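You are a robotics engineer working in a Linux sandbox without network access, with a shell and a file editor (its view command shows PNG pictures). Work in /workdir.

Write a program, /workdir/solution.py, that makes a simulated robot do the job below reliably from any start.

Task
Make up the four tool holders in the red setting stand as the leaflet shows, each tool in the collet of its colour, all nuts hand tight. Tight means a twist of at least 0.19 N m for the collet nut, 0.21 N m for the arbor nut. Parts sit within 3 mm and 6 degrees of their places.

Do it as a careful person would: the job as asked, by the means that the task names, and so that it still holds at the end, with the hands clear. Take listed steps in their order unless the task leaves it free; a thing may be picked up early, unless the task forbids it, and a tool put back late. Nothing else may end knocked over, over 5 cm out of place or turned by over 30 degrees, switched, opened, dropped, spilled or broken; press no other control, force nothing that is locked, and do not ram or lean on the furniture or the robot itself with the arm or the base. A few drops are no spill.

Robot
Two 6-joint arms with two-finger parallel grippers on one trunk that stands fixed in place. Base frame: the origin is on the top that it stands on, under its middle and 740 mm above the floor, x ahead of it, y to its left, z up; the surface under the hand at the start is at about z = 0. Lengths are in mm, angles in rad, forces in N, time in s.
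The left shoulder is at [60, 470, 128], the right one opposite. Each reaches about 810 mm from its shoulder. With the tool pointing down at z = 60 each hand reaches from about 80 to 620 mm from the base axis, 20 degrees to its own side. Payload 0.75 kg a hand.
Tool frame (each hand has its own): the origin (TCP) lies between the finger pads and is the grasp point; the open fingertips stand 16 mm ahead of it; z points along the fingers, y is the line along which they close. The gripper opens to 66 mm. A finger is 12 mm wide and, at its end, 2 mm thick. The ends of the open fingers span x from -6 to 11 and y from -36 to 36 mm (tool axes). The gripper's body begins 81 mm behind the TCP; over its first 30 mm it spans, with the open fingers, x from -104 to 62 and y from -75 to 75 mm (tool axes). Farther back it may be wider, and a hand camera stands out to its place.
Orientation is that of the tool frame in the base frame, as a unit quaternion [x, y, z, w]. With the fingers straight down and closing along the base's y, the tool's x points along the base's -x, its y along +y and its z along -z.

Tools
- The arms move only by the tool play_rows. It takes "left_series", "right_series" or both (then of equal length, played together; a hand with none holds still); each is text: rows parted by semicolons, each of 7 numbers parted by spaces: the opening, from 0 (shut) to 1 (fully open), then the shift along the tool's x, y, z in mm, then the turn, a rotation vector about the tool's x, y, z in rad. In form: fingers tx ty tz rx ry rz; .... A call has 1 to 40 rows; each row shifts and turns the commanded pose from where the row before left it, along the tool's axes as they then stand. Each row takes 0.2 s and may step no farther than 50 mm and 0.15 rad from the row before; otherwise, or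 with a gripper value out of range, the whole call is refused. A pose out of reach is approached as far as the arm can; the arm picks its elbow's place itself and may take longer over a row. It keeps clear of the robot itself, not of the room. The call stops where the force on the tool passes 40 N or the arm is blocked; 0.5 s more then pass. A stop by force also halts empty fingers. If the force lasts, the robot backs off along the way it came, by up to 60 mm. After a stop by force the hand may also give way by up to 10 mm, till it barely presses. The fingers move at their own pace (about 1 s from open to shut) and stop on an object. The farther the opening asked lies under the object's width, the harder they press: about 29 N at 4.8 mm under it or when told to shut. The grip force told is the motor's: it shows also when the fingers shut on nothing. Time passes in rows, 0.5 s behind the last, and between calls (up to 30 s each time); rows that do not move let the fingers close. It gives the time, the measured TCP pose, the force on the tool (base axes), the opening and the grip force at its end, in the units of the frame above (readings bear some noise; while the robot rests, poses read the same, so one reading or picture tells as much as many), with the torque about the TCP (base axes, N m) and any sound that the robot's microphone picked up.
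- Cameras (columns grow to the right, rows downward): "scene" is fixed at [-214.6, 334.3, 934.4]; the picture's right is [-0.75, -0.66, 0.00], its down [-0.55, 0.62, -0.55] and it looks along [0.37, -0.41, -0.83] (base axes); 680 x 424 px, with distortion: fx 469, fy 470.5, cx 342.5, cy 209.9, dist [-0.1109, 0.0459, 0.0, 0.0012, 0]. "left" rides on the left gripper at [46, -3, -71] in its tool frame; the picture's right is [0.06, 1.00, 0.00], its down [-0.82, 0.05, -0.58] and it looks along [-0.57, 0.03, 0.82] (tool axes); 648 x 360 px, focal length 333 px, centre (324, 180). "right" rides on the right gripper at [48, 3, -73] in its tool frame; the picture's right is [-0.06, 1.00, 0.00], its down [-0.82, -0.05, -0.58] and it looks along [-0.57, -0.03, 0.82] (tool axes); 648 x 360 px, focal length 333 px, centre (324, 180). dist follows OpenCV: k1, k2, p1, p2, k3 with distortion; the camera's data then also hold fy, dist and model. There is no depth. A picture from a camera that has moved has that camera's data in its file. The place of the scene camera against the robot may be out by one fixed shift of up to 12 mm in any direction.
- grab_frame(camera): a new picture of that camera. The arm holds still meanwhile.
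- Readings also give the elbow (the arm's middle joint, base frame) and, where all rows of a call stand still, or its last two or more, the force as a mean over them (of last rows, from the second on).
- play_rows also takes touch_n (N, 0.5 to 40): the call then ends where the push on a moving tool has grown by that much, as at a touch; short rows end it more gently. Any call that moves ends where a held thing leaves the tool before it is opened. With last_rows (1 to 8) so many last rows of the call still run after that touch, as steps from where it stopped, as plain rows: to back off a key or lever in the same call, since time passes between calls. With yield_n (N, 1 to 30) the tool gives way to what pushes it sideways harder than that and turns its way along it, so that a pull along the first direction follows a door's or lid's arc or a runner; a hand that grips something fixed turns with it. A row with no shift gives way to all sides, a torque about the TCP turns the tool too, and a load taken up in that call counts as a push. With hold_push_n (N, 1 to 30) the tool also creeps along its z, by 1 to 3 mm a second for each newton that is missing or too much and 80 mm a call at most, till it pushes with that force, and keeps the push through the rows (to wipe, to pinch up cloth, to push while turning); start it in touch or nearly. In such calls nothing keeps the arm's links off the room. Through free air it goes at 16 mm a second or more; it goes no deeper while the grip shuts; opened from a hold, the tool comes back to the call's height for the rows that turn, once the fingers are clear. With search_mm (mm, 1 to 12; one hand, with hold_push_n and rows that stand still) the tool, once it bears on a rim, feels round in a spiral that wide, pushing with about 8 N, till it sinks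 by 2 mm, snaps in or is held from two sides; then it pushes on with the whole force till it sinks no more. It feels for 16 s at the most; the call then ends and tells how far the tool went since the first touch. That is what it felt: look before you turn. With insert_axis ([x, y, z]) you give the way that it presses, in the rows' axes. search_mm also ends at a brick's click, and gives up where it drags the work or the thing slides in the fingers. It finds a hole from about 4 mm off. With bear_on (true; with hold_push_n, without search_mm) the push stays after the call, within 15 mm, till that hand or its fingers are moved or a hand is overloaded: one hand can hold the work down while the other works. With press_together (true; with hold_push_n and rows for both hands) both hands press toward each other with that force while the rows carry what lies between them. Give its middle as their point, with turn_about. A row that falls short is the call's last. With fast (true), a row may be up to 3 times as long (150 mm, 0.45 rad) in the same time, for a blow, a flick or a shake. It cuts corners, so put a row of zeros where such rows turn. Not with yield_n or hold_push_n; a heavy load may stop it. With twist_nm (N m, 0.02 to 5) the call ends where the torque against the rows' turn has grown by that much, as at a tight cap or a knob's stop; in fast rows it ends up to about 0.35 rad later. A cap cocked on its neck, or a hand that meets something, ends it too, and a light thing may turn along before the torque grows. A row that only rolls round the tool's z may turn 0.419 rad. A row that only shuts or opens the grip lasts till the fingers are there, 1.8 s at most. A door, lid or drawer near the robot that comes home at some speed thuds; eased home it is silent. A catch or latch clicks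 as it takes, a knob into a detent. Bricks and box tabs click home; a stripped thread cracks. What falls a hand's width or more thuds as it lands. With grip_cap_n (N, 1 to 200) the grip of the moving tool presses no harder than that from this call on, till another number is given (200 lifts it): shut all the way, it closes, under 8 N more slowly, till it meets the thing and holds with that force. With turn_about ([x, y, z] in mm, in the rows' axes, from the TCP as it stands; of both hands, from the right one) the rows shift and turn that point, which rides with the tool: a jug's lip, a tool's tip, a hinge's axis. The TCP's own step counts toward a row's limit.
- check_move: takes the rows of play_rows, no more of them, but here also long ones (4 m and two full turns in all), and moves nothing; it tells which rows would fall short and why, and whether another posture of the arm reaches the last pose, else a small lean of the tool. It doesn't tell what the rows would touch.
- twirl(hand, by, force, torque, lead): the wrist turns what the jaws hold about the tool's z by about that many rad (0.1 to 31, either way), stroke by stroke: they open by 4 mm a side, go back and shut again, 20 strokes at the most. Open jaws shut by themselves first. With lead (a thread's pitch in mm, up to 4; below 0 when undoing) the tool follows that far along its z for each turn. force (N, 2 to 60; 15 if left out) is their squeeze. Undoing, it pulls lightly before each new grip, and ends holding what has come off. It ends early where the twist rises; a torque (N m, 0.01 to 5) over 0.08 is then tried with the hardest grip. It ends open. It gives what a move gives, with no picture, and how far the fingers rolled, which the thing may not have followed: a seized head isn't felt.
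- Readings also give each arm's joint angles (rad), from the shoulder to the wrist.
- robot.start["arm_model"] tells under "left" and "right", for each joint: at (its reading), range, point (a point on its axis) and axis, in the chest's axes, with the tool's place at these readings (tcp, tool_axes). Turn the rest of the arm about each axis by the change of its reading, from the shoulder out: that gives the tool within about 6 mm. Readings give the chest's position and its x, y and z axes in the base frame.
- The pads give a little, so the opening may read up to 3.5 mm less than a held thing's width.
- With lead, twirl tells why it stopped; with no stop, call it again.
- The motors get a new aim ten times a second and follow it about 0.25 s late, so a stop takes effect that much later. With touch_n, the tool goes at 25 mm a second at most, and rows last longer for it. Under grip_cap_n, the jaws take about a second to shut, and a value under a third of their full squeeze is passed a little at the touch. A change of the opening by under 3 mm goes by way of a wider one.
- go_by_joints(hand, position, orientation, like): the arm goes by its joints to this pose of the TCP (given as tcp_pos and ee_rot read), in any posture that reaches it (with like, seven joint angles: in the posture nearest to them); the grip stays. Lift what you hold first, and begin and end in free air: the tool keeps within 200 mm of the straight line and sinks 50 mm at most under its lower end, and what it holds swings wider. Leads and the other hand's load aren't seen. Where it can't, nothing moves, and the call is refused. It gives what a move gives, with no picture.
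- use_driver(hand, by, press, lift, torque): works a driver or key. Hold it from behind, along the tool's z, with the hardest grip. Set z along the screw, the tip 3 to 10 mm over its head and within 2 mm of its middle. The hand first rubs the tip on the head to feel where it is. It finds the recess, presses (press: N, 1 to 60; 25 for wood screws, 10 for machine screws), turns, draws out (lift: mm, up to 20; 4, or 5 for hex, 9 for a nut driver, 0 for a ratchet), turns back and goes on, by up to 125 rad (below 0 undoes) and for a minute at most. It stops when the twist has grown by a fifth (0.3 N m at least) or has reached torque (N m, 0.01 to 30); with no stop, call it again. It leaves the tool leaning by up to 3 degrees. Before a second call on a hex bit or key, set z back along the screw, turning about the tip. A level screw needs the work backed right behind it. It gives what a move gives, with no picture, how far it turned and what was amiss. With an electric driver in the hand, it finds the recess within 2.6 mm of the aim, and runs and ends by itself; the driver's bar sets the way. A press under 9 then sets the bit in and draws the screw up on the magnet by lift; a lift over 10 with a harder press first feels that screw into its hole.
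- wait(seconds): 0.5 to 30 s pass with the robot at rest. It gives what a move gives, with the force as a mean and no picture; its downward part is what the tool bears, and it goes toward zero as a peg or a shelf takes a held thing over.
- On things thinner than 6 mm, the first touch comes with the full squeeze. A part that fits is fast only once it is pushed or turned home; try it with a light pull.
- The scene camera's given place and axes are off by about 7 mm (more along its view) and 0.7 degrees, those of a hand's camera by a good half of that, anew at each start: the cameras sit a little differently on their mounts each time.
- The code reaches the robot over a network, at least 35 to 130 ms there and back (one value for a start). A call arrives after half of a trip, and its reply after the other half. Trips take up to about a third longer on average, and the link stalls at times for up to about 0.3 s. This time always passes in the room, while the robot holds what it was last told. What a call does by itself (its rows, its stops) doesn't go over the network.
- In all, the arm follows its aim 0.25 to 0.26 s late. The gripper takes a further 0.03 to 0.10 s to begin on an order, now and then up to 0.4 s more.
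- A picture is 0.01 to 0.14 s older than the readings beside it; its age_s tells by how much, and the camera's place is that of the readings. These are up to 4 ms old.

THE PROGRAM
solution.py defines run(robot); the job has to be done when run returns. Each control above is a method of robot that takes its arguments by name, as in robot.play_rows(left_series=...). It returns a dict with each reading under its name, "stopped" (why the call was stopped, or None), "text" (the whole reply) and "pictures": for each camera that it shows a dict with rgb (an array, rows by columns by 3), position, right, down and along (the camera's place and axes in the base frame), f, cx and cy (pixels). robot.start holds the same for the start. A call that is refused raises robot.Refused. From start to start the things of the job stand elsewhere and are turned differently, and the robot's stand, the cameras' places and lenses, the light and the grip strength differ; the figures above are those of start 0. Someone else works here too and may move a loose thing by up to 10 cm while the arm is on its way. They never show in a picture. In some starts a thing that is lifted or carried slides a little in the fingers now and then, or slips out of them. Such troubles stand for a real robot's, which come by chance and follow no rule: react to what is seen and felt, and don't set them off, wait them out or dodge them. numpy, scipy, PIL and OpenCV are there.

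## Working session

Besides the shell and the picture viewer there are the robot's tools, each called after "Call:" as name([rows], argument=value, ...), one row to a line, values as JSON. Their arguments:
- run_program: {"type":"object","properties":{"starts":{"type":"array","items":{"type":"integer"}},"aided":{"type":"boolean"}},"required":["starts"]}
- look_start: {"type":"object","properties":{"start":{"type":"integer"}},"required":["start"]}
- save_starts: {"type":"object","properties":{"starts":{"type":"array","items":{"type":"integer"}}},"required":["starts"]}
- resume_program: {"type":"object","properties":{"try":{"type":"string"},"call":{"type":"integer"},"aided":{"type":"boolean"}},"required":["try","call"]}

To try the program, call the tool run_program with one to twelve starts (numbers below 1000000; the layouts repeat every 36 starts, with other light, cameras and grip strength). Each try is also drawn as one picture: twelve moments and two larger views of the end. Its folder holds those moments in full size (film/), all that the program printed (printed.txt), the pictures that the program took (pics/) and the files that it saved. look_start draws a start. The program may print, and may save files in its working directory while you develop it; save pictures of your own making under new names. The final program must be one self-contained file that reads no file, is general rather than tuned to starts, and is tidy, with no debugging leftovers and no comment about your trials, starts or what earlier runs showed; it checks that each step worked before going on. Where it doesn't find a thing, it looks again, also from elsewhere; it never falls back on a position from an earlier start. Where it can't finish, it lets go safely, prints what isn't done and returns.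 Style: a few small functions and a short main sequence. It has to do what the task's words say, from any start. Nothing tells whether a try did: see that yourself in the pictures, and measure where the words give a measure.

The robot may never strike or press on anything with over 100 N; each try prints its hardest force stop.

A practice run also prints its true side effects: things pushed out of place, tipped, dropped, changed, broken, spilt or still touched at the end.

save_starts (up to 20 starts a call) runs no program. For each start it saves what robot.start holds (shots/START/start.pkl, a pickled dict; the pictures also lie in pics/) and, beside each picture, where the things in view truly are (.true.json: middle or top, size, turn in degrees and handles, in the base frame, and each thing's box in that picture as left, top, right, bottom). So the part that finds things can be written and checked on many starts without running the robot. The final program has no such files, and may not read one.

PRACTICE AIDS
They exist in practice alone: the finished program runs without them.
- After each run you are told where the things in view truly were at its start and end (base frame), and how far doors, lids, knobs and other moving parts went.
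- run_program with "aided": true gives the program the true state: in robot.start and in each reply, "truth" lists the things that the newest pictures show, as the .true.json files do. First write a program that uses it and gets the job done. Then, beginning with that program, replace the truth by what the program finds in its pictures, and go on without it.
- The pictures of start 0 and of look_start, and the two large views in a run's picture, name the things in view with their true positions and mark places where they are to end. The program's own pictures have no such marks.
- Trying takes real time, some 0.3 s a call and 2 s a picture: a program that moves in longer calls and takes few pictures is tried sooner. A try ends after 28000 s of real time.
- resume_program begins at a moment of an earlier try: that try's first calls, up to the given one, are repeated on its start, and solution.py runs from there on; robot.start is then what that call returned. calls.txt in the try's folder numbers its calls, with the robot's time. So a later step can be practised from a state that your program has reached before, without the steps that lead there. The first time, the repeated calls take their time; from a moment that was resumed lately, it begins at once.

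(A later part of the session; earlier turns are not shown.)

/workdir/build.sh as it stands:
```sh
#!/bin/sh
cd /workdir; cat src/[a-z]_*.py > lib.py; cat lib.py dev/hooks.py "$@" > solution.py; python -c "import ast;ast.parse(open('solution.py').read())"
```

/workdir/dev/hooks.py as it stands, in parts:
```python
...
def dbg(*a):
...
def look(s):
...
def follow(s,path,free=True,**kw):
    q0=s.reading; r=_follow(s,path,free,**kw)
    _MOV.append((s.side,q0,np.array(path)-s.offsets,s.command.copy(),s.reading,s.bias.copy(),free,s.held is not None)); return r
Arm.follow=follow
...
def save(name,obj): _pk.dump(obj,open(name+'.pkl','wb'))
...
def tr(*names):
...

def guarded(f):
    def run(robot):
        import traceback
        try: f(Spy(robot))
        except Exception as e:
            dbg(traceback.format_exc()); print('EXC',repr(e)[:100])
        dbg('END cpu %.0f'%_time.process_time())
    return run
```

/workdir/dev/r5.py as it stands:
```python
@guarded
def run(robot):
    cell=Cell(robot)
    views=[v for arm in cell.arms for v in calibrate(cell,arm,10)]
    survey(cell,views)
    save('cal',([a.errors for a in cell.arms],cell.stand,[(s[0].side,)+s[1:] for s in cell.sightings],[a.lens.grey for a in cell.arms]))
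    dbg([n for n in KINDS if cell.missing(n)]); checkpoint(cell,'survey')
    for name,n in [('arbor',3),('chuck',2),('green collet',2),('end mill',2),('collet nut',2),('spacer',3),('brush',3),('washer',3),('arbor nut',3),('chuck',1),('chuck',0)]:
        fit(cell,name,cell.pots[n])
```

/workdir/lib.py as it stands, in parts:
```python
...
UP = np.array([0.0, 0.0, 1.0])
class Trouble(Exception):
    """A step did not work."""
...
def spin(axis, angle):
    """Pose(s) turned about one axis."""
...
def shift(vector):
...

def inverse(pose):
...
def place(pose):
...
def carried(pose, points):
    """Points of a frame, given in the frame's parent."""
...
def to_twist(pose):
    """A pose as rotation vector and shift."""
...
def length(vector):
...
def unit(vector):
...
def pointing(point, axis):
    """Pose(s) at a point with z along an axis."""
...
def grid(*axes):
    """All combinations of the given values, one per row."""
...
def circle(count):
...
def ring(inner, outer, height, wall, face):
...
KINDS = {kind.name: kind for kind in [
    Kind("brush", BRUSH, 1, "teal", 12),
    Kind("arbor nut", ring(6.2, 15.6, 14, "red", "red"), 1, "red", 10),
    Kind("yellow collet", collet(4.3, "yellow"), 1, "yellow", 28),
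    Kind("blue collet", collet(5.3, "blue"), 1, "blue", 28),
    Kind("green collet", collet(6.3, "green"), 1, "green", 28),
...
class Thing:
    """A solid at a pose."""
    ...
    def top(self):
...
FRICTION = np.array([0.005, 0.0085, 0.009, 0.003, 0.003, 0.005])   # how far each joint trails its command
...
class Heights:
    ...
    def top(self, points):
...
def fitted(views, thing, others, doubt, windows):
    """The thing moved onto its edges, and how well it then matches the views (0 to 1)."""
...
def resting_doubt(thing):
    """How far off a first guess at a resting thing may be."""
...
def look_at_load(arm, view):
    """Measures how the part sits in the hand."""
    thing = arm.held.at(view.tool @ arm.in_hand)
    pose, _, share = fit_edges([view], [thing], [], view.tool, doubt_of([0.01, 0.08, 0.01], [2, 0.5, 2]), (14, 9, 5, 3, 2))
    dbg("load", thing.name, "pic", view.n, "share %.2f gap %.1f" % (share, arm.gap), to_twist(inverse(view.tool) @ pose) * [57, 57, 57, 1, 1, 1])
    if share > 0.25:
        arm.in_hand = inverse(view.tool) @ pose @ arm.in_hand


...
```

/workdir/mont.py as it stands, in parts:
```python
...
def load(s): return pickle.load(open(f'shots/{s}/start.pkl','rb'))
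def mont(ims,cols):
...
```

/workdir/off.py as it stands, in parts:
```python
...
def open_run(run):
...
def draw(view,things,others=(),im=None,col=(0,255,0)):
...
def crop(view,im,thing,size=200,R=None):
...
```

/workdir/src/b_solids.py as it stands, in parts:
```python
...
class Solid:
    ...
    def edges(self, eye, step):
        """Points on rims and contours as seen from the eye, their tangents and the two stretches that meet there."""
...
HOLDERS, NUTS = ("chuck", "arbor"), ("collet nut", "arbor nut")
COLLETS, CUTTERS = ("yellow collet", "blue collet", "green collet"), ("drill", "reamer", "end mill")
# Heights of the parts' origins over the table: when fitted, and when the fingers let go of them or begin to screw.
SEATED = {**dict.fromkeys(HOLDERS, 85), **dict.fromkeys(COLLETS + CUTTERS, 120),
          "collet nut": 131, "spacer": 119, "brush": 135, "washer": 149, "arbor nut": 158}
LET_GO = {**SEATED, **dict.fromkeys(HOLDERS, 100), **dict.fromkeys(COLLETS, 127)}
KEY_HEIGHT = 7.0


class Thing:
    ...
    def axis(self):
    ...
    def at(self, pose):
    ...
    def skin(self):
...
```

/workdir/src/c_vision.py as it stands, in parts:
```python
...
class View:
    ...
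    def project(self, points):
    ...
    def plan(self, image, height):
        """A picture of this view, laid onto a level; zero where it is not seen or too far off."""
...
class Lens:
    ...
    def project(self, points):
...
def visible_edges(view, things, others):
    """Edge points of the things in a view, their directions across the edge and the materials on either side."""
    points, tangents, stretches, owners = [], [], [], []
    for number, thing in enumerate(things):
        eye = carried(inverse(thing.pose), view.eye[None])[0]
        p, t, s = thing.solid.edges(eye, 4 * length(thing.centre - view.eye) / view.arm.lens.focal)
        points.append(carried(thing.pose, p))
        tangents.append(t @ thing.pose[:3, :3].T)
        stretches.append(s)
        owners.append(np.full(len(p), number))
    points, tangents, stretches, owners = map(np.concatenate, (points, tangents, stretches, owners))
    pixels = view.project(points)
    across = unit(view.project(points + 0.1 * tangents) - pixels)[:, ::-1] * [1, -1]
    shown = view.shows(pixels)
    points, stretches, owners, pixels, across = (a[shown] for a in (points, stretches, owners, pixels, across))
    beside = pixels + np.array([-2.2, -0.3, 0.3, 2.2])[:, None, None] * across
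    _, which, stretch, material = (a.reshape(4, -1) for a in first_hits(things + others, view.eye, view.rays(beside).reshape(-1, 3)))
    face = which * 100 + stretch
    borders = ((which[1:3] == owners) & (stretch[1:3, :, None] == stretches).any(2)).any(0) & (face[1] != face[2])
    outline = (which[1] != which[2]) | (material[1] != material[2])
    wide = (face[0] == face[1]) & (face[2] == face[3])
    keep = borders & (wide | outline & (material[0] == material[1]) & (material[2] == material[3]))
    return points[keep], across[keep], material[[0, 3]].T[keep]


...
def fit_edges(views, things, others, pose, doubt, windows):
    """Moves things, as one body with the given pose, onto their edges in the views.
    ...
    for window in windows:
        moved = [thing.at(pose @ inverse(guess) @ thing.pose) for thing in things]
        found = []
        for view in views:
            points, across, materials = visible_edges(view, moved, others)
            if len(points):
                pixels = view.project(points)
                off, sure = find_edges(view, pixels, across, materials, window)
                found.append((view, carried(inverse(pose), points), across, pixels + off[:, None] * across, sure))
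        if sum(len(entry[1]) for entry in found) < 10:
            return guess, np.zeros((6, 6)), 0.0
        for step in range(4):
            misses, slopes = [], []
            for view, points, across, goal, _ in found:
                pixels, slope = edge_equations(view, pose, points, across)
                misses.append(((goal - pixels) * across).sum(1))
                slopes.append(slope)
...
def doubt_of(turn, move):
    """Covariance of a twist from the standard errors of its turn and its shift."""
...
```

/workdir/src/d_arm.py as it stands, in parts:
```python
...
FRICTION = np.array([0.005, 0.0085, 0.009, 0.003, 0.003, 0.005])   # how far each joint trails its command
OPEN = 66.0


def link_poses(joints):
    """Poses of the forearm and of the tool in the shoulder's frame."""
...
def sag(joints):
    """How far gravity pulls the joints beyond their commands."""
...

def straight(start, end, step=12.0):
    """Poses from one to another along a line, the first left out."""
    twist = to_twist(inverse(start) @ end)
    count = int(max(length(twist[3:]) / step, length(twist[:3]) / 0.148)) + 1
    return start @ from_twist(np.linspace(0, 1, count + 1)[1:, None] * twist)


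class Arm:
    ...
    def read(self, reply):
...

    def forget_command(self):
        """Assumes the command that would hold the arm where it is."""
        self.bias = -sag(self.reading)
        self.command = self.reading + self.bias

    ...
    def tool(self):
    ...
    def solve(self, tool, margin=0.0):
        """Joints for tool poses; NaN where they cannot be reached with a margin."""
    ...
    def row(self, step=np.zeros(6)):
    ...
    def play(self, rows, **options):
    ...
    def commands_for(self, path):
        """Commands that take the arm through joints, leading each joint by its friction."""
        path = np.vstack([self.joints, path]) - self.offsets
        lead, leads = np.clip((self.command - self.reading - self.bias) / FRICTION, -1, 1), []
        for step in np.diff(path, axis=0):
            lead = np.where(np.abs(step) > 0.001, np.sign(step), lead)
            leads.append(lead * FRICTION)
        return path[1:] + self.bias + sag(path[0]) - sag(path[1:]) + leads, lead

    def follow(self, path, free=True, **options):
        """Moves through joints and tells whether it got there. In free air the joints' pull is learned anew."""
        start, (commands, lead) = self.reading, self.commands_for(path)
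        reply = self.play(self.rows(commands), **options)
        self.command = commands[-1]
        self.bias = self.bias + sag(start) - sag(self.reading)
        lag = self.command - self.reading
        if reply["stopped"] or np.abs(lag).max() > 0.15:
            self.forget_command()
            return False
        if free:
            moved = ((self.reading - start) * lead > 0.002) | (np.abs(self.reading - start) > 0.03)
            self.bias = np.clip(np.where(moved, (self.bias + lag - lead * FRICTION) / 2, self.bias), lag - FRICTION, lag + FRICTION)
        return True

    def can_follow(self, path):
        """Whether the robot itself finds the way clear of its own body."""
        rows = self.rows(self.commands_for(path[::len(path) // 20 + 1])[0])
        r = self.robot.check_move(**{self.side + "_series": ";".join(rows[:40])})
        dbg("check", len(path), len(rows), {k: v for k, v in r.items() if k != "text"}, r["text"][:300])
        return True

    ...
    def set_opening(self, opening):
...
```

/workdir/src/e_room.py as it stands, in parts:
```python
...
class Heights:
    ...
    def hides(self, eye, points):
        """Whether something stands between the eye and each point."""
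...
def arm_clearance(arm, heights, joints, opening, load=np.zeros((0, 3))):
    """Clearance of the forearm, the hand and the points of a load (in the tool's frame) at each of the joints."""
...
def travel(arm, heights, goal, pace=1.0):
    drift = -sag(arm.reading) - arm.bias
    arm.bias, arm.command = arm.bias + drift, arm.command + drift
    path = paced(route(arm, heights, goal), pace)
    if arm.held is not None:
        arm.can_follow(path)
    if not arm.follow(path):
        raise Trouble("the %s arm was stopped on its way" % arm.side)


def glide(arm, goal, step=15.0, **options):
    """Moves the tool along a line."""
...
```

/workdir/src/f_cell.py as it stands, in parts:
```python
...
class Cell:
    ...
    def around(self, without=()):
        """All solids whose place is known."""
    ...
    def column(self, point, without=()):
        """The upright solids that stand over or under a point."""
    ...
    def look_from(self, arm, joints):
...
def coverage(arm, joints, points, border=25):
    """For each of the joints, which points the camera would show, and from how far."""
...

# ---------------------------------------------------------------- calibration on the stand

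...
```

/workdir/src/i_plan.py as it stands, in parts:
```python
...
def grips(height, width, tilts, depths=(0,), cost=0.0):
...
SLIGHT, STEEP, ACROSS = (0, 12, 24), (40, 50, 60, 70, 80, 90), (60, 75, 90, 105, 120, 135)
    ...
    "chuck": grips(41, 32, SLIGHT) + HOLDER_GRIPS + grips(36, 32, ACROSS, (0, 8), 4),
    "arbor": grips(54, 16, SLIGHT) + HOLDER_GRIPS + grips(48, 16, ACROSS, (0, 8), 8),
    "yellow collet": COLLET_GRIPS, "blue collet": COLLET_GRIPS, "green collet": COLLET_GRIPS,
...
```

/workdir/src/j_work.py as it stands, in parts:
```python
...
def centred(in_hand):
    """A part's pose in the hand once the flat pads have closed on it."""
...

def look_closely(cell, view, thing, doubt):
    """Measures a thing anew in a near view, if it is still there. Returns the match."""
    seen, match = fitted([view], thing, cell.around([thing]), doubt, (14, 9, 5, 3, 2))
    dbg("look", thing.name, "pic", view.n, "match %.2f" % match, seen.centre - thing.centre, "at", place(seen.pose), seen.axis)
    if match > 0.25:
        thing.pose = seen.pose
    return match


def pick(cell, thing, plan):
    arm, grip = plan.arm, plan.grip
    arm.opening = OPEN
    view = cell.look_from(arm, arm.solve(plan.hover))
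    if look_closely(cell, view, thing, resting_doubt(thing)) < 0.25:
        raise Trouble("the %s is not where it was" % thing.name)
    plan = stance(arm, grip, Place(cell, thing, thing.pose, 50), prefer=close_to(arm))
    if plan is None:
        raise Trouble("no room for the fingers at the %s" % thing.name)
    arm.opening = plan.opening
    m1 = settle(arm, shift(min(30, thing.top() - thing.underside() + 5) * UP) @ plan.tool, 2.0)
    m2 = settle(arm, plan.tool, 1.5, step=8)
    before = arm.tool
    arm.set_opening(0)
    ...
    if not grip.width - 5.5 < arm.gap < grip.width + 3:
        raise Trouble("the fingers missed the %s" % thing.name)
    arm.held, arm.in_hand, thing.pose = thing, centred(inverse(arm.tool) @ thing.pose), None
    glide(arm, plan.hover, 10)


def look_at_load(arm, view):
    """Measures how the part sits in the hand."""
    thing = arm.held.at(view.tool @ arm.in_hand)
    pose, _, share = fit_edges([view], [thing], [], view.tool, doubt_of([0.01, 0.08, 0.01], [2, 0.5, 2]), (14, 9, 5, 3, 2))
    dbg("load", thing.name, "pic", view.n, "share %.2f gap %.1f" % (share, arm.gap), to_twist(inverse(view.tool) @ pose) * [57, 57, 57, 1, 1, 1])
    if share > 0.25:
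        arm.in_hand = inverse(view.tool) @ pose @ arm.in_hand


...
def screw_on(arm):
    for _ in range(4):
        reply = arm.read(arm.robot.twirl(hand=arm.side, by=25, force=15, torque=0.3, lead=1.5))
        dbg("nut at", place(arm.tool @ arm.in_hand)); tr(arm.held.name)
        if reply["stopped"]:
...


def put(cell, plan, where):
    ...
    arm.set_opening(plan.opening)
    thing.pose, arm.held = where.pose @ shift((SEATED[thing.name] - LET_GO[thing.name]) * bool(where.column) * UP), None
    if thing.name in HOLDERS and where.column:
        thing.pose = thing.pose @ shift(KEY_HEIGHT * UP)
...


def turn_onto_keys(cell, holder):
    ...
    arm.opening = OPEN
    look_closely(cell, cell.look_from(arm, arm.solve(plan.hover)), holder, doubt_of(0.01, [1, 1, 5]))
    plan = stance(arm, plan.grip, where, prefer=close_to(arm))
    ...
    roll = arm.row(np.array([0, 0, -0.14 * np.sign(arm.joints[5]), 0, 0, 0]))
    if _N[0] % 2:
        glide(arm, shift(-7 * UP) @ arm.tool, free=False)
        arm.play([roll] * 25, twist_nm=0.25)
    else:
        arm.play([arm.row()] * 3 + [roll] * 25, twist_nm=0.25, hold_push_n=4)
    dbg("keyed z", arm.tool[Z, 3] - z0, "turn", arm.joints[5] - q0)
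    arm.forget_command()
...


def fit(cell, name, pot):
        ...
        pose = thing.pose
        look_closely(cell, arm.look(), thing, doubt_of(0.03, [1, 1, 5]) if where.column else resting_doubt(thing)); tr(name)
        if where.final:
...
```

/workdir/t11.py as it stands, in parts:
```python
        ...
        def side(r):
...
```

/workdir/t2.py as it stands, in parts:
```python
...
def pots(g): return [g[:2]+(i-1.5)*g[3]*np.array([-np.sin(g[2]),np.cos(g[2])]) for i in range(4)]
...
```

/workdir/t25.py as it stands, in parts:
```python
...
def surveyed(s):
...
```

```bash
cd /workdir && python - <<'E'
import re
def sub(f,a,b,n=1):
    s=open(f).read(); assert a in s,(f,a); open(f,'w').write(s.replace(a,b,n))
# coarser pixels for near things
sub('src/c_vision.py','''    across = unit(view.project(points + 0.1 * tangents) - pixels)[:, ::-1] * [1, -1]
''','''    across = unit(view.project(points + 0.1 * tangents) - pixels)[:, ::-1] * [1, -1]
    across *= np.maximum(1, 110 / length(points - view.eye))[:, None]
''')
sub('src/c_vision.py','''    """Edge points of the things in a view, their directions across the edge and the materials on either side."""''',
'''    """Edge points of the things in a view, a step across each (a pixel, or more from close by) and the materials on either side."""''')
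sub('src/c_vision.py','''found.append((view, carried(inverse(pose), points), across, pixels + off[:, None] * across, sure))''',
'''found.append((view, carried(inverse(pose), points), across / length(across)[:, None] ** 2, pixels + off[:, None] * across, sure))''')
sub('src/c_vision.py','''        p, t, s = thing.solid.edges(eye, 4 * length(thing.centre - view.eye) / view.arm.lens.focal)''',
'''        p, t, s = thing.solid.edges(eye, 4 * max(110, length(thing.centre - view.eye)) / view.arm.lens.focal)''')
sub('src/b_solids.py','''SEATED = {**dict.fromkeys(HOLDERS, 85), **dict.fromkeys(COLLETS + CUTTERS, 120),
          "collet nut": 131, "spacer": 119, "brush": 135, "washer": 149, "arbor nut": 158}
LET_GO = {**SEATED, **dict.fromkeys(HOLDERS, 100), **dict.fromkeys(COLLETS, 127)}''','''SEATED = {**dict.fromkeys(HOLDERS, 84), **dict.fromkeys(COLLETS, 118), **dict.fromkeys(CUTTERS, 119),
          "collet nut": 130, "spacer": 118, "brush": 134, "washer": 148, "arbor nut": 157}
LET_GO = {**SEATED, **dict.fromkeys(HOLDERS, 99), **dict.fromkeys(COLLETS, 125)}''')
sub('src/d_arm.py','''def straight(start, end''','''def sag_by_load(joints, middle):
    """How far each newton of a load at a point of the tool's frame pulls the joints."""
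    nudged = joints[..., None, :] + 0.001 * np.eye(7, 6)
    height = carried(link_poses(nudged)[1], middle[None])[..., 0, Z]
    return (height[..., 6:] - height[..., :6]) / STIFFNESS


def straight(start, end''')
sub('src/d_arm.py','''OPEN = 66.0
''','''STIFFNESS = np.array([43.0, 265.0, 227.0, 40.0, 37.0, 20.0])          # N m for each rad
OPEN = 66.0
''')
s=open('src/d_arm.py').read()
s=s.replace('-sag(self.reading)','-self.sag(self.reading)').replace('+ sag(path[0]) - sag(path[1:])','+ self.sag(self.reading) - self.sag(path[1:])').replace('self.bias + sag(start) - sag(self.reading)','self.bias + self.sag(start) - self.sag(self.reading)')
s=s.replace('''    def forget_command(self):''','''    def sag(self, joints):
        if self.held is None:
            return sag(joints)
        return sag(joints) + WEIGHTS.get(self.held.name, 0.5) * sag_by_load(joints, self.held.at(self.in_hand).centre)

    def take(self, thing, in_hand):
        """Notes what the hand holds from now on, if anything."""
        before = self.sag(self.reading)
        self.held, self.in_hand = thing, in_hand
        self.bias = self.bias + before - self.sag(self.reading)

    def forget_command(self):''')
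s=s.replace('''        dbg("check", len(path), len(rows), {k: v for k, v in r.items() if k != "text"}, r["text"][:300])''','''        if "every row is in reach" not in r: dbg("check", len(path), len(rows), r["text"][:300])''')
open('src/d_arm.py','w').write(s)
sub('src/b_solids.py','KEY_HEIGHT = 7.0\n','KEY_HEIGHT = 7.0\nWEIGHTS = {"chuck": 5.5, "arbor": 6.0, "collet nut": 1.2}\n')
sub('src/e_room.py','drift = -sag(arm.reading) - arm.bias','drift = -arm.sag(arm.reading) - arm.bias')
sub('src/i_plan.py','"arbor": grips(54, 16, SLIGHT)','"arbor": grips(39, 35, SLIGHT)')
sub('src/f_cell.py','''# ---------------------------------------------------------------- calibration on the stand''','''def viewpoints(cell, arm, thing, elevation):
    """Joints from which an arm's camera shows a thing well, near to some elevation, and the cost of each."""
    reach, rise, bearing, roll, aim = grid([130, 170, 220], np.radians([30, 45, 60, 80]), circle(16), circle(8), [0.3]).T
    reach = reach + thing.solid.bound
    toward = -np.c_[np.cos(rise) * np.cos(bearing), np.cos(rise) * np.sin(bearing), np.sin(rise)]
    cameras = pointing(thing.centre - reach[:, None] * toward, toward) @ spin(Z, roll) @ spin(X, -aim)
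    joints = arm.solve(cameras @ inverse(arm.mount), 0.05)
    cost = reach / 40 + 4 * np.abs(rise - elevation) + 3 * np.abs(toward @ thing.axis) * (abs(thing.axis[Z]) < 0.7) + np.abs(joints[:, 3])
    reached = np.flatnonzero(np.isfinite(cost))
    joints, cost, points = joints[reached], cost[reached], thing.skin()[::len(thing.solid.skin) // 40]
    if len(joints):
        heights = cell.heights([thing, *cell.column(place(thing.pose))])
        hidden = np.array([heights.hides(eye, points + 3 * UP) for eye in place(cameras[reached])])
        cost += 12 * np.mean(hidden | ~coverage(arm, joints, points)[0], axis=1)
        cost += np.where(arm_clearance(arm, cell.heights(), joints, OPEN) < 25, np.inf, 0)
    return joints[np.isfinite(cost)], cost[np.isfinite(cost)]


def look_at(cell, arm, thing, elevation=0.9, then=None):
    """A good view of a thing, from near where the arm is or where it goes then."""
    arm.opening = OPEN
    joints, cost = viewpoints(cell, arm, thing, elevation)
    if not len(joints):
        raise Trouble("the %s camera cannot get to the %s" % (arm.side, thing.name))
    return cell.look_from(arm, joints[np.argmin(cost + 1.5 * length(joints - (arm.joints if then is None else then)))])


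# ---------------------------------------------------------------- calibration on the stand''')
sub('src/j_work.py','''def look_closely(cell, view, thing, doubt):
    """Measures a thing anew in a near view, if it is still there. Returns the match."""
    seen, match = fitted([view], thing, cell.around([thing]), doubt, (14, 9, 5, 3, 2))
    dbg("look", thing.name, "pic", view.n,''','''def look_closely(cell, views, thing, doubt):
    """Measures a thing anew in near views, if it is still there. Returns the match."""
    seen, match = fitted(views, thing, cell.around([thing]), doubt, (10, 7, 5, 3, 2))
    dbg("look", thing.name, "pic", [view.n for view in views],''')
sub('src/j_work.py','''    arm.opening = OPEN
    view = cell.look_from(arm, arm.solve(plan.hover))
    if look_closely(cell, view, thing, resting_doubt(thing)) < 0.25:''','''    views = [look_at(cell, arm, thing, then=arm.solve(plan.hover))]
    look_closely(cell, views, thing, resting_doubt(thing))
    views.append(cell.look_from(arm, arm.solve(plan.hover)))
    if look_closely(cell, views, thing, resting_doubt(thing)) < 0.0:''')
sub('src/j_work.py','''    arm.held, arm.in_hand, thing.pose = thing, centred(inverse(arm.tool) @ thing.pose), None
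''','''    arm.take(thing, centred(inverse(arm.tool) @ thing.pose))
    thing.pose = None
''')
sub('src/j_work.py','''    thing = arm.held.at(view.tool @ arm.in_hand)
    pose, _, share = fit_edges([view], [thing], [], view.tool, doubt_of([0.01, 0.08, 0.01], [2, 0.5, 2]), (14, 9, 5, 3, 2))
''','''    fits = []
    for swing in (0, -0.12, 0.12, -0.25, 0.25):
        start = view.tool @ spin(Y, swing)
        pose, _, share = fit_edges([view], [arm.held.at(start @ arm.in_hand)], [], start, doubt_of([0.01, 0.08, 0.01], [2, 0.5, 2]), (10, 7, 5, 3, 2))
        fits.append((share - 0.2 * abs(swing), pose))
    share, pose = max(fits, key=lambda entry: entry[0])
    dbg("believed", arm.held.at(pose @ arm.in_hand).centre, "tilt %.1f" % np.degrees(np.arccos(arm.held.at(pose @ arm.in_hand).axis[Z]))); trn(arm.held.at(pose @ arm.in_hand))
''')
sub('src/j_work.py','''    thing.pose, arm.held = where.pose @ shift((SEATED[thing.name] - LET_GO[thing.name]) * bool(where.column) * UP), None
''','''    arm.take(None, None)
    thing.pose = where.pose @ shift((SEATED[thing.name] - LET_GO[thing.name]) * bool(where.column) * UP)
''')
sub('src/j_work.py','''look_closely(cell, cell.look_from(arm, arm.solve(plan.hover)), holder,''','''look_closely(cell, [cell.look_from(arm, arm.solve(plan.hover))], holder,''')
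sub('src/j_work.py','''    if _N[0] % 2:
        glide(arm, shift(-7 * UP) @ arm.tool, free=False)
        arm.play([roll] * 25, twist_nm=0.25)
    else:
        arm.play([arm.row()] * 3 + [roll] * 25, twist_nm=0.25, hold_push_n=4)
''','''    arm.play([arm.row()] * 3 + [roll] * 25, twist_nm=0.25, hold_push_n=4)
''')
sub('src/j_work.py','''        look_closely(cell, arm.look(), thing, doubt_of(0.03, [1, 1, 5]) if where.column else resting_doubt(thing)); tr(name)''',
'''        look_closely(cell, [look_at(cell, arm, thing, 0.6)], thing, doubt_of(0.03, [1, 1, 5]) if where.column else resting_doubt(thing)); trn(thing)''')
sub('src/j_work.py','''dbg("nut at", place(arm.tool @ arm.in_hand)); tr(arm.held.name)''','''dbg("nut at", place(arm.tool @ arm.in_hand)); arm.look(); trn(arm.held.at(arm.tool @ arm.in_hand))''')
open('dev/hooks.py','a').write('''def trn(thing):
    T=[t for t in _TRUTH[0] or [] if thing.name.split()[-1] in t['name']]
    if T:
        t=min(T,key=lambda t:length(np.array(t['centre'])-thing.centre)); dbg('   TRUE',t['name'],t['centre'],'yaw',t['yaw'],'tilt',t['tilt'],t.get('foot_top_z'))
''')
sub('dev/hooks.py',"free,s.held is not None))","free,None if s.held is None else (s.held.name,s.held.at(s.in_hand).centre)))")
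sub('dev/hooks.py',"        dbg('END cpu","        save('mov',_MOV); dbg('END cpu")
sub('dev/r5.py',"        fit(cell,name,cell.pots[n])","""        try: fit(cell,name,cell.pots[n])
        except Trouble as e:
            dbg('TROUBLE',e)
            for arm in cell.arms:
                if arm.held is not None:
                    arm.set_opening(OPEN); cell.things.remove(arm.held); arm.take(None,None)
                    arm.play([arm.row(np.r_[0,0,0,15*arm.tool[Z,:3]])]*4); arm.forget_command()""")
E
./build.sh dev/r5.py && cat > t29.py <<'E'
from t25 import *
cell,views=surveyed(1)
for t in cell.things:
    for arm in cell.arms:
        t0=time.time(); j,c=viewpoints(cell,arm,t,0.9); print(t.name,arm.side,len(j),c.min().round(1) if len(c) else None,'%.2fs'%(time.time()-t0),end=' | ')
q=cell.arms[0].solve(shift([298,-196,160])@spin(Z,-1.2)@spin(Y,np.pi-0.87)); print(q,6*sag_by_load(q,np.zeros(3)))
E
python t29.py
```

```text
end mill left 0 None 0.05s | end mill right 755 6.1 0.11s | reamer left 12 8.3 0.03s | reamer right 854 6.2 0.10s | drill left 0 None 0.00s | drill right 921 6.3 0.11s | washer left 0 None 0.03s | washer right 701 4.3 0.12s | collet nut left 1 8.1 0.03s | collet nut right 819 4.4 0.11s | chuck left 855 5.7 0.11s | chuck right 10 9.6 0.03s | brush left 9 6.7 0.03s | brush right 843 4.6 0.11s | green collet left 0 None 0.00s | green collet right 810 4.3 0.11s | collet nut left 0 None 0.00s | collet nut right 914 4.4 0.11s | yellow collet left 94 4.4 0.06s | yellow collet right 640 4.3 0.11s | blue collet left 0 None 0.00s | blue collet right 535 4.4 0.10s | spacer left 21 4.4 0.04s | spacer right 785 4.1 0.12s | arbor nut left 0 None 0.00s | arbor nut right 774 4.3 0.12s | arbor left 596 6.4 0.10s | arbor right 49 7.2 0.05s | collet nut left 8 6.6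 0.03s | collet nut right 646 4.4 0.11s | chuck left 283 6.0 0.07s | chuck right 305 5.6 0.07s | chuck left 413 5.8 0.09s | chuck right 396 5.8 0.09s | [-1.23  0.79  0.81  0.04  0.67 -0.06] [ 0.    0.02  0.01 -0.    0.02  0.  ]
```

Call:
run_program(starts=[1,8,11], aided=true)

```text
start 1: the program ran to its end; ended at 193 s after 81 calls; force stops 0; side effects: ts arbor is still touched; ts arbor does not stay where it was left; picture: runs/019_start1/film.png
truly, at the start (base frame, mm): collet chuck middle [354.0, 326.0, 22.0], turned 114.0 degrees; yellow collet middle [165.0, -159.0, 17.0], turned -92.0 degrees; drill middle [435.0, -464.0, 56.0], turned -90.0 degrees; collet chuck middle [216.0, 7.0, 22.0], turned -85.0 degrees; blue collet middle [511.0, -454.0, 17.0], turned 13.0 degrees; reamer middle [435.0, -320.0, 58.0], turned -90.0 degrees; collet chuck middle [403.0, 3.0, 20.0], turned 42.0 degrees; green collet middle [392.0, -564.0, 17.0], turned -131.0 degrees; end mill middle [435.0, -392.0, 50.0], turned -90.0 degrees; brush arbor middle [77.0, 214.0, 22.0], turned 165.0 degrees; spacer sleeve middle [232.0, -292.0, 32.0], turned -90.0 degrees; deburring brush middle [242.0, -355.0, 31.0], turned 163.0 degrees; brush washer middle [232.0, -435.0, 29.0], turned -90.0 degrees; collet nut middle [369.0, -310.0, 35.0], turned 139.0 degrees; collet nut middle [315.0, -392.0, 35.0], turned -90.0 degrees; collet nut middle [294.0, -484.0, 35.0], turned 151.0 degrees
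truly, at the end (base frame, mm): collet chuck middle [354.0, 326.0, 22.0], turned 114.0 degrees; yellow collet middle [165.0, -159.0, 17.0], turned -92.0 degrees; drill middle [435.0, -464.0, 56.0], turned -90.0 degrees; blue collet middle [511.0, -454.0, 17.0], turned 13.0 degrees; reamer middle [435.0, -320.0, 58.0], turned -90.0 degrees; collet chuck middle [403.0, 3.0, 20.0], turned 42.0 degrees; green collet middle [392.0, -564.0, 17.0], turned -131.0 degrees; end mill middle [435.0, -392.0, 50.0], turned -90.0 degrees; brush arbor middle [297.0, -198.0, 176.0], turned -30.0 degrees; deburring brush middle [242.0, -355.0, 31.0], turned 163.0 degrees; brush washer middle [232.0, -435.0, 29.0], turned -90.0 degrees; collet nut middle [369.0, -310.0, 35.0], turned 139.0 degrees; collet nut middle [294.0, -484.0, 35.0], turned 151.0 degrees; arbor nut middle [232.0, -494.0, 31.0], turned -90.0 degrees; collet board middle [327.0, -392.0, 12.0], turned -90.0 degrees; tool leaflet middle [570.0, 56.0, 133.0], turned -81.0 degrees
EXC NameError("name 'thing' is not defined")

start 8: the program ran to its end; ended at 191 s after 88 calls; force stops 0; side effects: ts arbor is still touched; picture: runs/019_start8/film.png
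truly, at the start (base frame, mm): collet chuck middle [420.0, 26.0, 22.0], turned -172.0 degrees; yellow collet middle [529.0, -499.0, 17.0], turned 9.0 degrees; drill middle [443.0, -453.0, 56.0], turned -86.0 degrees; collet chuck middle [223.0, 13.0, 24.0], turned 8.0 degrees; blue collet middle [455.0, -562.0, 17.0], turned -23.0 degrees; reamer middle [434.0, -309.0, 58.0], turned -86.0 degrees; collet chuck middle [372.0, -58.0, 22.0], turned 28.0 degrees; green collet middle [179.0, -74.0, 17.0], turned -4.0 degrees; end mill middle [439.0, -381.0, 50.0], turned -86.0 degrees; brush arbor middle [233.0, 379.0, 22.0], turned -95.0 degrees; deburring brush middle [234.0, -365.0, 31.0], turned -86.0 degrees; brush washer middle [239.0, -438.0, 29.0], turned -86.0 degrees; collet nut middle [314.0, -317.0, 35.0], turned -86.0 degrees; collet nut middle [342.0, -378.0, 35.0], turned 29.0 degrees; collet nut middle [332.0, -485.0, 35.0], turned 10.0 degrees; arbor nut middle [243.0, -496.0, 31.0], turned -86.0 degrees
truly, at the end (base frame, mm): collet chuck middle [420.0, 26.0, 22.0], turned -172.0 degrees; yellow collet middle [529.0, -499.0, 17.0], turned 9.0 degrees; drill middle [443.0, -453.0, 56.0], turned -86.0 degrees; collet chuck middle [223.0, 13.0, 24.0], turned 8.0 degrees; blue collet middle [455.0, -562.0, 17.0], turned -23.0 degrees; reamer middle [434.0, -309.0, 58.0], turned -86.0 degrees; collet chuck middle [372.0, -58.0, 22.0], turned 28.0 degrees; green collet middle [179.0, -74.0, 17.0], turned -4.0 degrees; end mill middle [439.0, -381.0, 50.0], turned -86.0 degrees; brush arbor middle [301.0, -201.0, 178.0], turned -47.0 degrees; spacer sleeve middle [229.0, -295.0, 32.0], turned -86.0 degrees; deburring brush middle [234.0, -365.0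, 31.0], turned -86.0 degrees; brush washer middle [239.0, -438.0, 29.0], turned -86.0 degrees; collet nut middle [314.0, -317.0, 35.0], turned -86.0 degrees; collet nut middle [342.0, -378.0, 35.0], turned 29.0 degrees; collet nut middle [332.0, -485.0, 35.0], turned 10.0 degrees
EXC NameError("name 'thing' is not defined")

start 11: the program ran to its end; ended at 200 s after 82 calls; force stops 0; side effects: ts arbor is still touched; picture: runs/019_start11/film.png
truly, at the start (base frame, mm): collet chuck middle [207.0, -72.0, 22.0], turned 21.0 degrees; yellow collet middle [172.0, -164.0, 17.0], turned 155.0 degrees; collet chuck middle [398.0, 32.0, 22.0], turned -15.0 degrees; blue collet middle [416.0, -564.0, 17.0], turned 36.0 degrees; reamer middle [453.0, -323.0, 58.0], turned -90.0 degrees; collet chuck middle [241.0, 360.0, 22.0], turned -5.0 degrees; green collet middle [391.0, -150.0, 17.0], turned 174.0 degrees; end mill middle [453.0, -395.0, 50.0], turned -90.0 degrees; brush arbor middle [507.0, 321.0, 23.0], turned -133.0 degrees; spacer sleeve middle [250.0, -295.0, 32.0], turned -90.0 degrees; deburring brush middle [250.0, -365.0, 31.0], turned -90.0 degrees; brush washer middle [250.0, -438.0, 29.0], turned -90.0 degrees; collet nut middle [333.0, -323.0, 35.0], turned -90.0 degrees; collet nut middle [346.0, -403.0, 35.0], turned 100.0 degrees; collet nut middle [330.0, -487.0, 35.0], turned 106.0 degrees; arbor nut middle [250.0, -497.0, 31.0], turned -90.0 degrees
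truly, at the end (base frame, mm): collet chuck middle [207.0, -72.0, 22.0], turned 21.0 degrees; yellow collet middle [172.0, -164.0, 17.0], turned 155.0 degrees; drill middle [453.0, -467.0, 56.0], turned -90.0 degrees; collet chuck middle [398.0, 32.0, 22.0], turned -15.0 degrees; blue collet middle [416.0, -564.0, 17.0], turned 36.0 degrees; reamer middle [453.0, -323.0, 58.0], turned -90.0 degrees; collet chuck middle [241.0, 360.0, 22.0], turned -5.0 degrees; green collet middle [391.0, -150.0, 17.0], turned 174.0 degrees; end mill middle [453.0, -395.0, 50.0], turned -90.0 degrees; brush arbor middle [288.0, -202.0, 187.0], turned 83.0 degrees; spacer sleeve middle [250.0, -295.0, 32.0], turned -90.0 degrees; deburring brush middle [250.0, -365.0, 31.0], turned -90.0 degrees; brush washer middle [250.0, -438.0, 29.0], turned -90.0 degrees; collet nut middle [333.0, -323.0, 35.0], turned -90.0 degrees; collet nut middle [346.0, -403.0, 35.0], turned 100.0 degrees; collet nut middle [330.0, -487.0, 35.0], turned 106.0 degrees
EXC NameError("name 'thing' is not defined")
```

```bash
cd /workdir && cat > lint.py <<'E'
import symtable,builtins,sys,ast
src=open(sys.argv[1]).read(); top=symtable.symtable(src,'s','exec')
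G={s.get_name() for s in top.get_symbols() if s.is_assigned() or s.is_imported() or s.is_namespace()}|set(dir(builtins))
used=set()
def walk(t):
    for s in t.get_symbols():
        if s.is_referenced() and (s.is_global() or t is top):
            used.add(s.get_name())
            if s.get_name() not in G: print('UNDEFINED',s.get_name(),'in',t.get_name())
    for c in t.get_children(): walk(c)
walk(top)
if len(sys.argv)>2: print('unused',[g for g in G-set(dir(builtins))-used])
E
cat > build.sh <<'E'
#!/bin/sh
cd /workdir; cat src/[a-z]_*.py > lib.py; cat lib.py dev/hooks.py "$@" > solution.py; python lint.py solution.py
E
sed -i 's/dbg("load", thing.name,/dbg("load", arm.held.name,/' src/j_work.py; ./build.sh dev/r5.py
cat > t30.py <<'E'
import pickle,glob,sys
from lib import *
np.set_printoptions(suppress=True,precision=1,linewidth=200)
for f in sorted(glob.glob('runs/%s_*/mov.pkl'%sys.argv[1])):
    for side,q0,path,cmd,q,bias,free,held in pickle.load(open(f,'rb')):
        if held and held[0] in HOLDERS and free:
            last=path[-1]-(path[-2] if len(path)>1 else q0)
            print(f[5:16],len(path),'extra',1000*(q-cmd-sag(q)+np.sign(last)*FRICTION),'model',1000*6*sag_by_load(q,held[1]),'miss',1000*(q-path[-1]))
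E
python t30.py 019; for s in 1 8 11; do sed -n '/CHECKPOINT/,$p' runs/019_start$s/log.txt | grep -v '^ \|Trace\|^$\|Error\|CHECK' | cut -c1-220; done
```

```text
UNDEFINED self in top
UNDEFINED self in top
UNDEFINED points in top
019_start1/ 6 extra [-5.5 11.9  5.   1.9  3.1  5.2] model [ 0.   5.8  6.2  3.8 -3.1 -0. ] miss [ 3.8 -1.  -2.9 -3.8  5.  13.1]
019_start1/ 25 extra [ 10.1  25.7 -24.3 -37.8   1.3  20.7] model [  0.   15.8  11.  -23.3  -1.2   0.1] miss [  5.1  10.1 -35.2 -14.6   3.4  20.6]
019_start11 5 extra [ 0.  20.7 -2.4  0.2  8.   4.7] model [ 0.  10.6  9.1  8.4  5.7 -0. ] miss [  0.7  10.5  -3.4 -20.9   4.1  23.8]
019_start11 78 extra [ -4.2  15.4 -24.9  -3.4  28.7   5.7] model [ 0.  16.1 12.  -6.2 23.9  0. ] miss [ -9.2  -0.5 -36.8   2.8   5.5   5.7]
019_start8/ 5 extra [ 48.3 -10.1 -14.   20.6  21.  -16.4] model [  0.    3.7   4.8  10.7 -11.4  -0.3] miss [  2.3   8.6 -12.5  -7.3  12.   12.6]
019_start8/ 38 extra [  5.5  41.5 -53.2 -36.6  22.   40.5] model [  0.   16.   11.2 -19.1  13.9  -0.1] miss [  5.5  25.8 -64.4 -17.4   9.2  40.6]
[ 147.6 c70 p33] PLAN arbor cost 8.1 from [ 78.81 213.36  20.69] to [ 298.34 -197.82   99.  ] [0. 0. 1.] cpu 0.2
[ 177.9 c72 p34] look arbor pic [33] match 0.50 [-1.03 -0.42  0.34] at [ 70.99 214.65  21.  ] [ 0.97 -0.24  0.  ]
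[ 180.9 c74 p35] look arbor pic [33, 34] match 0.43 [-0.19  1.07  1.66] at [ 70.8  215.73  22.68] [ 0.97 -0.25  0.  ]
[ 185.4 c77 p35] gripped arbor left h 10 tilt 80 cost 3.7 open 61 miss 1.4 0.9 gap 43.2 [-0.38  0.02  1.24]
[ 193.0 c81 p36] believed [ 302.   -198.98  176.85] tilt 17.8
[ 193.0 c81 p36]    TRUE brush arbor [297.0, -198.0, 177.0] yaw -30.0 tilt 16 [97.0, 257.0]
[ 193.0 c81 p36] END cpu 29
[ 139.7 c72 p33] PLAN arbor cost 6.0 from [235.36 377.31  21.74] to [ 300.67 -198.16   99.  ] [0. 0. 1.] cpu 0.3
[ 168.0 c74 p34] look arbor pic [33] match 0.59 [-0.3   0.8   0.01] at [234.55 371.14  21.8 ] [ 0.07  1.   -0.01]
[ 173.2 c76 p35] look arbor pic [33, 34] match 0.53 [-0.49 -0.27 -0.2 ] at [234.08 370.87  21.74] [ 0.07  1.   -0.03]
[ 176.6 c79 p35]   CALL play_rows {} stopped None | left hand out of reach, approached as far as the arm can: row 4 (row 4: the arm would meet the robot's body; short by 4.0 mm and 0.0 rad) F[0.1, 0.3, 0.6] T[0.01, 0.09,
[ 181.3 c84 p35] gripped arbor left h 10 tilt 60 cost 5.2 open 61 miss 1.3 1.6 gap 45.2 [-0.11  0.42  0.2 ]
[ 191.3 c88 p36] believed [ 303.54 -200.91  176.66] tilt 12.9
[ 191.3 c88 p36]    TRUE brush arbor [301.0, -201.0, 179.0] yaw -47.0 tilt 23 [98.0, 259.0]
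[ 191.3 c88 p36] END cpu 29
[ 146.7 c68 p32] PLAN arbor cost 4.7 from [506.83 321.64  23.87] to [ 298.33 -196.29   99.  ] [0. 0. 1.] cpu 0.2
[ 171.9 c70 p33] look arbor pic [32] match 0.63 [ 1.72  0.58 -1.39] at [513.69 317.47  22.41] [-0.74  0.68  0.01]
[ 174.7 c72 p34] look arbor pic [32, 33] match 0.60 [ 0.28 -0.13 -0.59] at [514.   317.38  21.85] [-0.74  0.67  0.01]
[ 180.8 c77 p34] gripped arbor left h 10 tilt -50 cost 3.6 open 61 miss 0.5 0.7 gap 45.0 [-1.44 -0.63 -0.22]
[ 199.4 c82 p35] believed [ 292.99 -201.16  188.35] tilt 1.5
[ 199.4 c82 p35]    TRUE brush arbor [288.0, -202.0, 188.0] yaw 83.0 tilt 2 [110.0, 265.0]
[ 199.4 c82 p35] END cpu 28
```

```bash
cd /workdir && cat > t31.py <<'E'
from off import *
import lib
lib.dbg=lambda *a:None
ims=[]
for run,n in [('019_start1',35),('019_start8',35),('018_start1',37),('019_start11',34)]:
    cell,views=open_run(run); v=views[n]; name,ih=v.info['held']; out=[]
    t0=Thing(name,KINDS[name].solid,v.tool@ih)
    tt=min([t for t in v.info['truth'] if name in t['name']],key=lambda t:length(t['centre']-t0.centre))
    for a in range(-40,41,8):
        st=v.tool@spin(Y,np.radians(a))
        t=Thing(name,KINDS[name].solid,st@ih)
        pose,_,share=fit_edges([v],[t],[],st,doubt_of([0.01,0.08,0.01],[3,0.5,3]),(10,7,5,3,2))
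        t=t.at(pose@ih); tw=to_twist(inverse(v.tool)@pose)
        out.append((share,a,np.degrees(tw[1]),*tw[3:],np.degrees(np.arccos(t.axis[2])),t))
    out.sort(key=lambda e:-e[0])
    print(run,n,name,'expected tilt %.1f'%np.degrees(np.arccos(t0.axis[2])),'true',tt['tilt'],'gap',v.gap); print(np.array([o[:-1] for o in out[:3]]))
    ims.append(draw(v,[out[0][-1]]))
cv2.imwrite('tmp/a.png',mont(ims,2))
E
python t31.py
```

```text
019_start1 35 arbor expected tilt 0.5 true 16 gap 42.8
[[  0.63 -16.   -17.74  -0.22  -0.16  -2.07  17.95]
 [  0.62  -8.   -16.01  -0.06  -0.24  -2.02  16.21]
 [  0.62 -24.   -19.04  -0.86  -0.15  -1.81  19.24]]
019_start8 35 arbor expected tilt 0.7 true 23 gap 44.9
[[ 0.45 24.   25.18 -1.35  0.16  2.64 24.49]
 [ 0.37 16.   13.84  0.92  0.41  0.64 13.15]
 [ 0.35  8.   10.84  0.93  0.4   0.3  10.15]]
018_start1 37 chuck expected tilt 0.7 true 11 gap 44.7
[[ 0.42  8.    6.91 -0.91  0.45 -0.47  6.28]
 [ 0.34  0.   -1.2  -3.44  0.41 -0.5   1.83]
 [ 0.31 16.   14.65 -0.08  0.44  0.34 14.02]]
019_start11 34 arbor expected tilt 1.8 true 2 gap 45.0
[[ 0.75  0.   -0.26  0.42  0.36 -1.35  1.55]
 [ 0.74 -8.   -0.38  0.4   0.35 -1.37  1.44]
 [ 0.49  8.    8.62  1.63  0.26  2.94 10.44]]
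```

View /workdir/tmp/a.png

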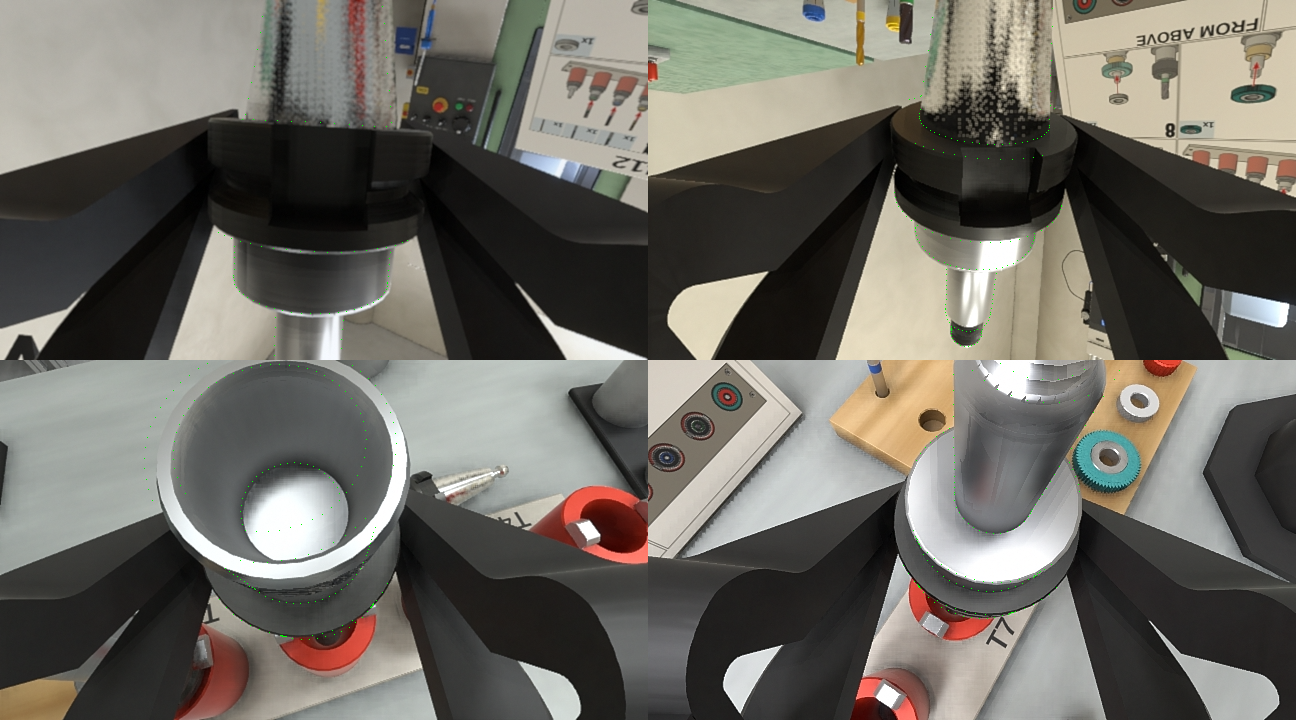

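```bash
cd /workdir && cat > t32.py <<'E'
from off import *
import lib
lib.dbg=lambda *a:None
ims=[]
for run,n,name,z in [('018_start0',39,'chuck',91),('018_start0',40,'chuck',84),('018_start8',40,'chuck',84),('018_start0',43,'chuck',84)]:
    cell,views=open_run(run); v=views[n]
    t=Thing(name,KINDS[name].solid,cell.pots[2].pose@shift(z*UP))
    t,m=fitted([v],t,[cell.pots[2]],doubt_of(0.003,[2,2,0.3]),(6,4,3,2)); print(m)
    top=Thing('x',ring(1,2,1,'any','any'),t.pose@shift(40*UP))
    im=crop(v,v.rgb[...,::-1].copy(),top,420,32); c=v.project(top.centre); k=210/(32*332.6/length(top.centre-v.eye))
    for r,h in [(16,56),(12.3,56),(16,44),(22.7,20.5),(16,20.5)]:
        for u in v.project(carried(t.pose,np.array([(r*np.cos(a),r*np.sin(a),h) for a in circle(24)]))):
            cv2.circle(im,tuple(np.round((u-c)*k+210).astype(int)),1,(0,0,255),-1)
    ims.append(im)
cv2.imwrite('tmp/a.png',mont(ims,4))
E
python t32.py
```

```text
0.4927427545082354
0.4569204475530005
0.3544049222315061
0.24372470266475652
```

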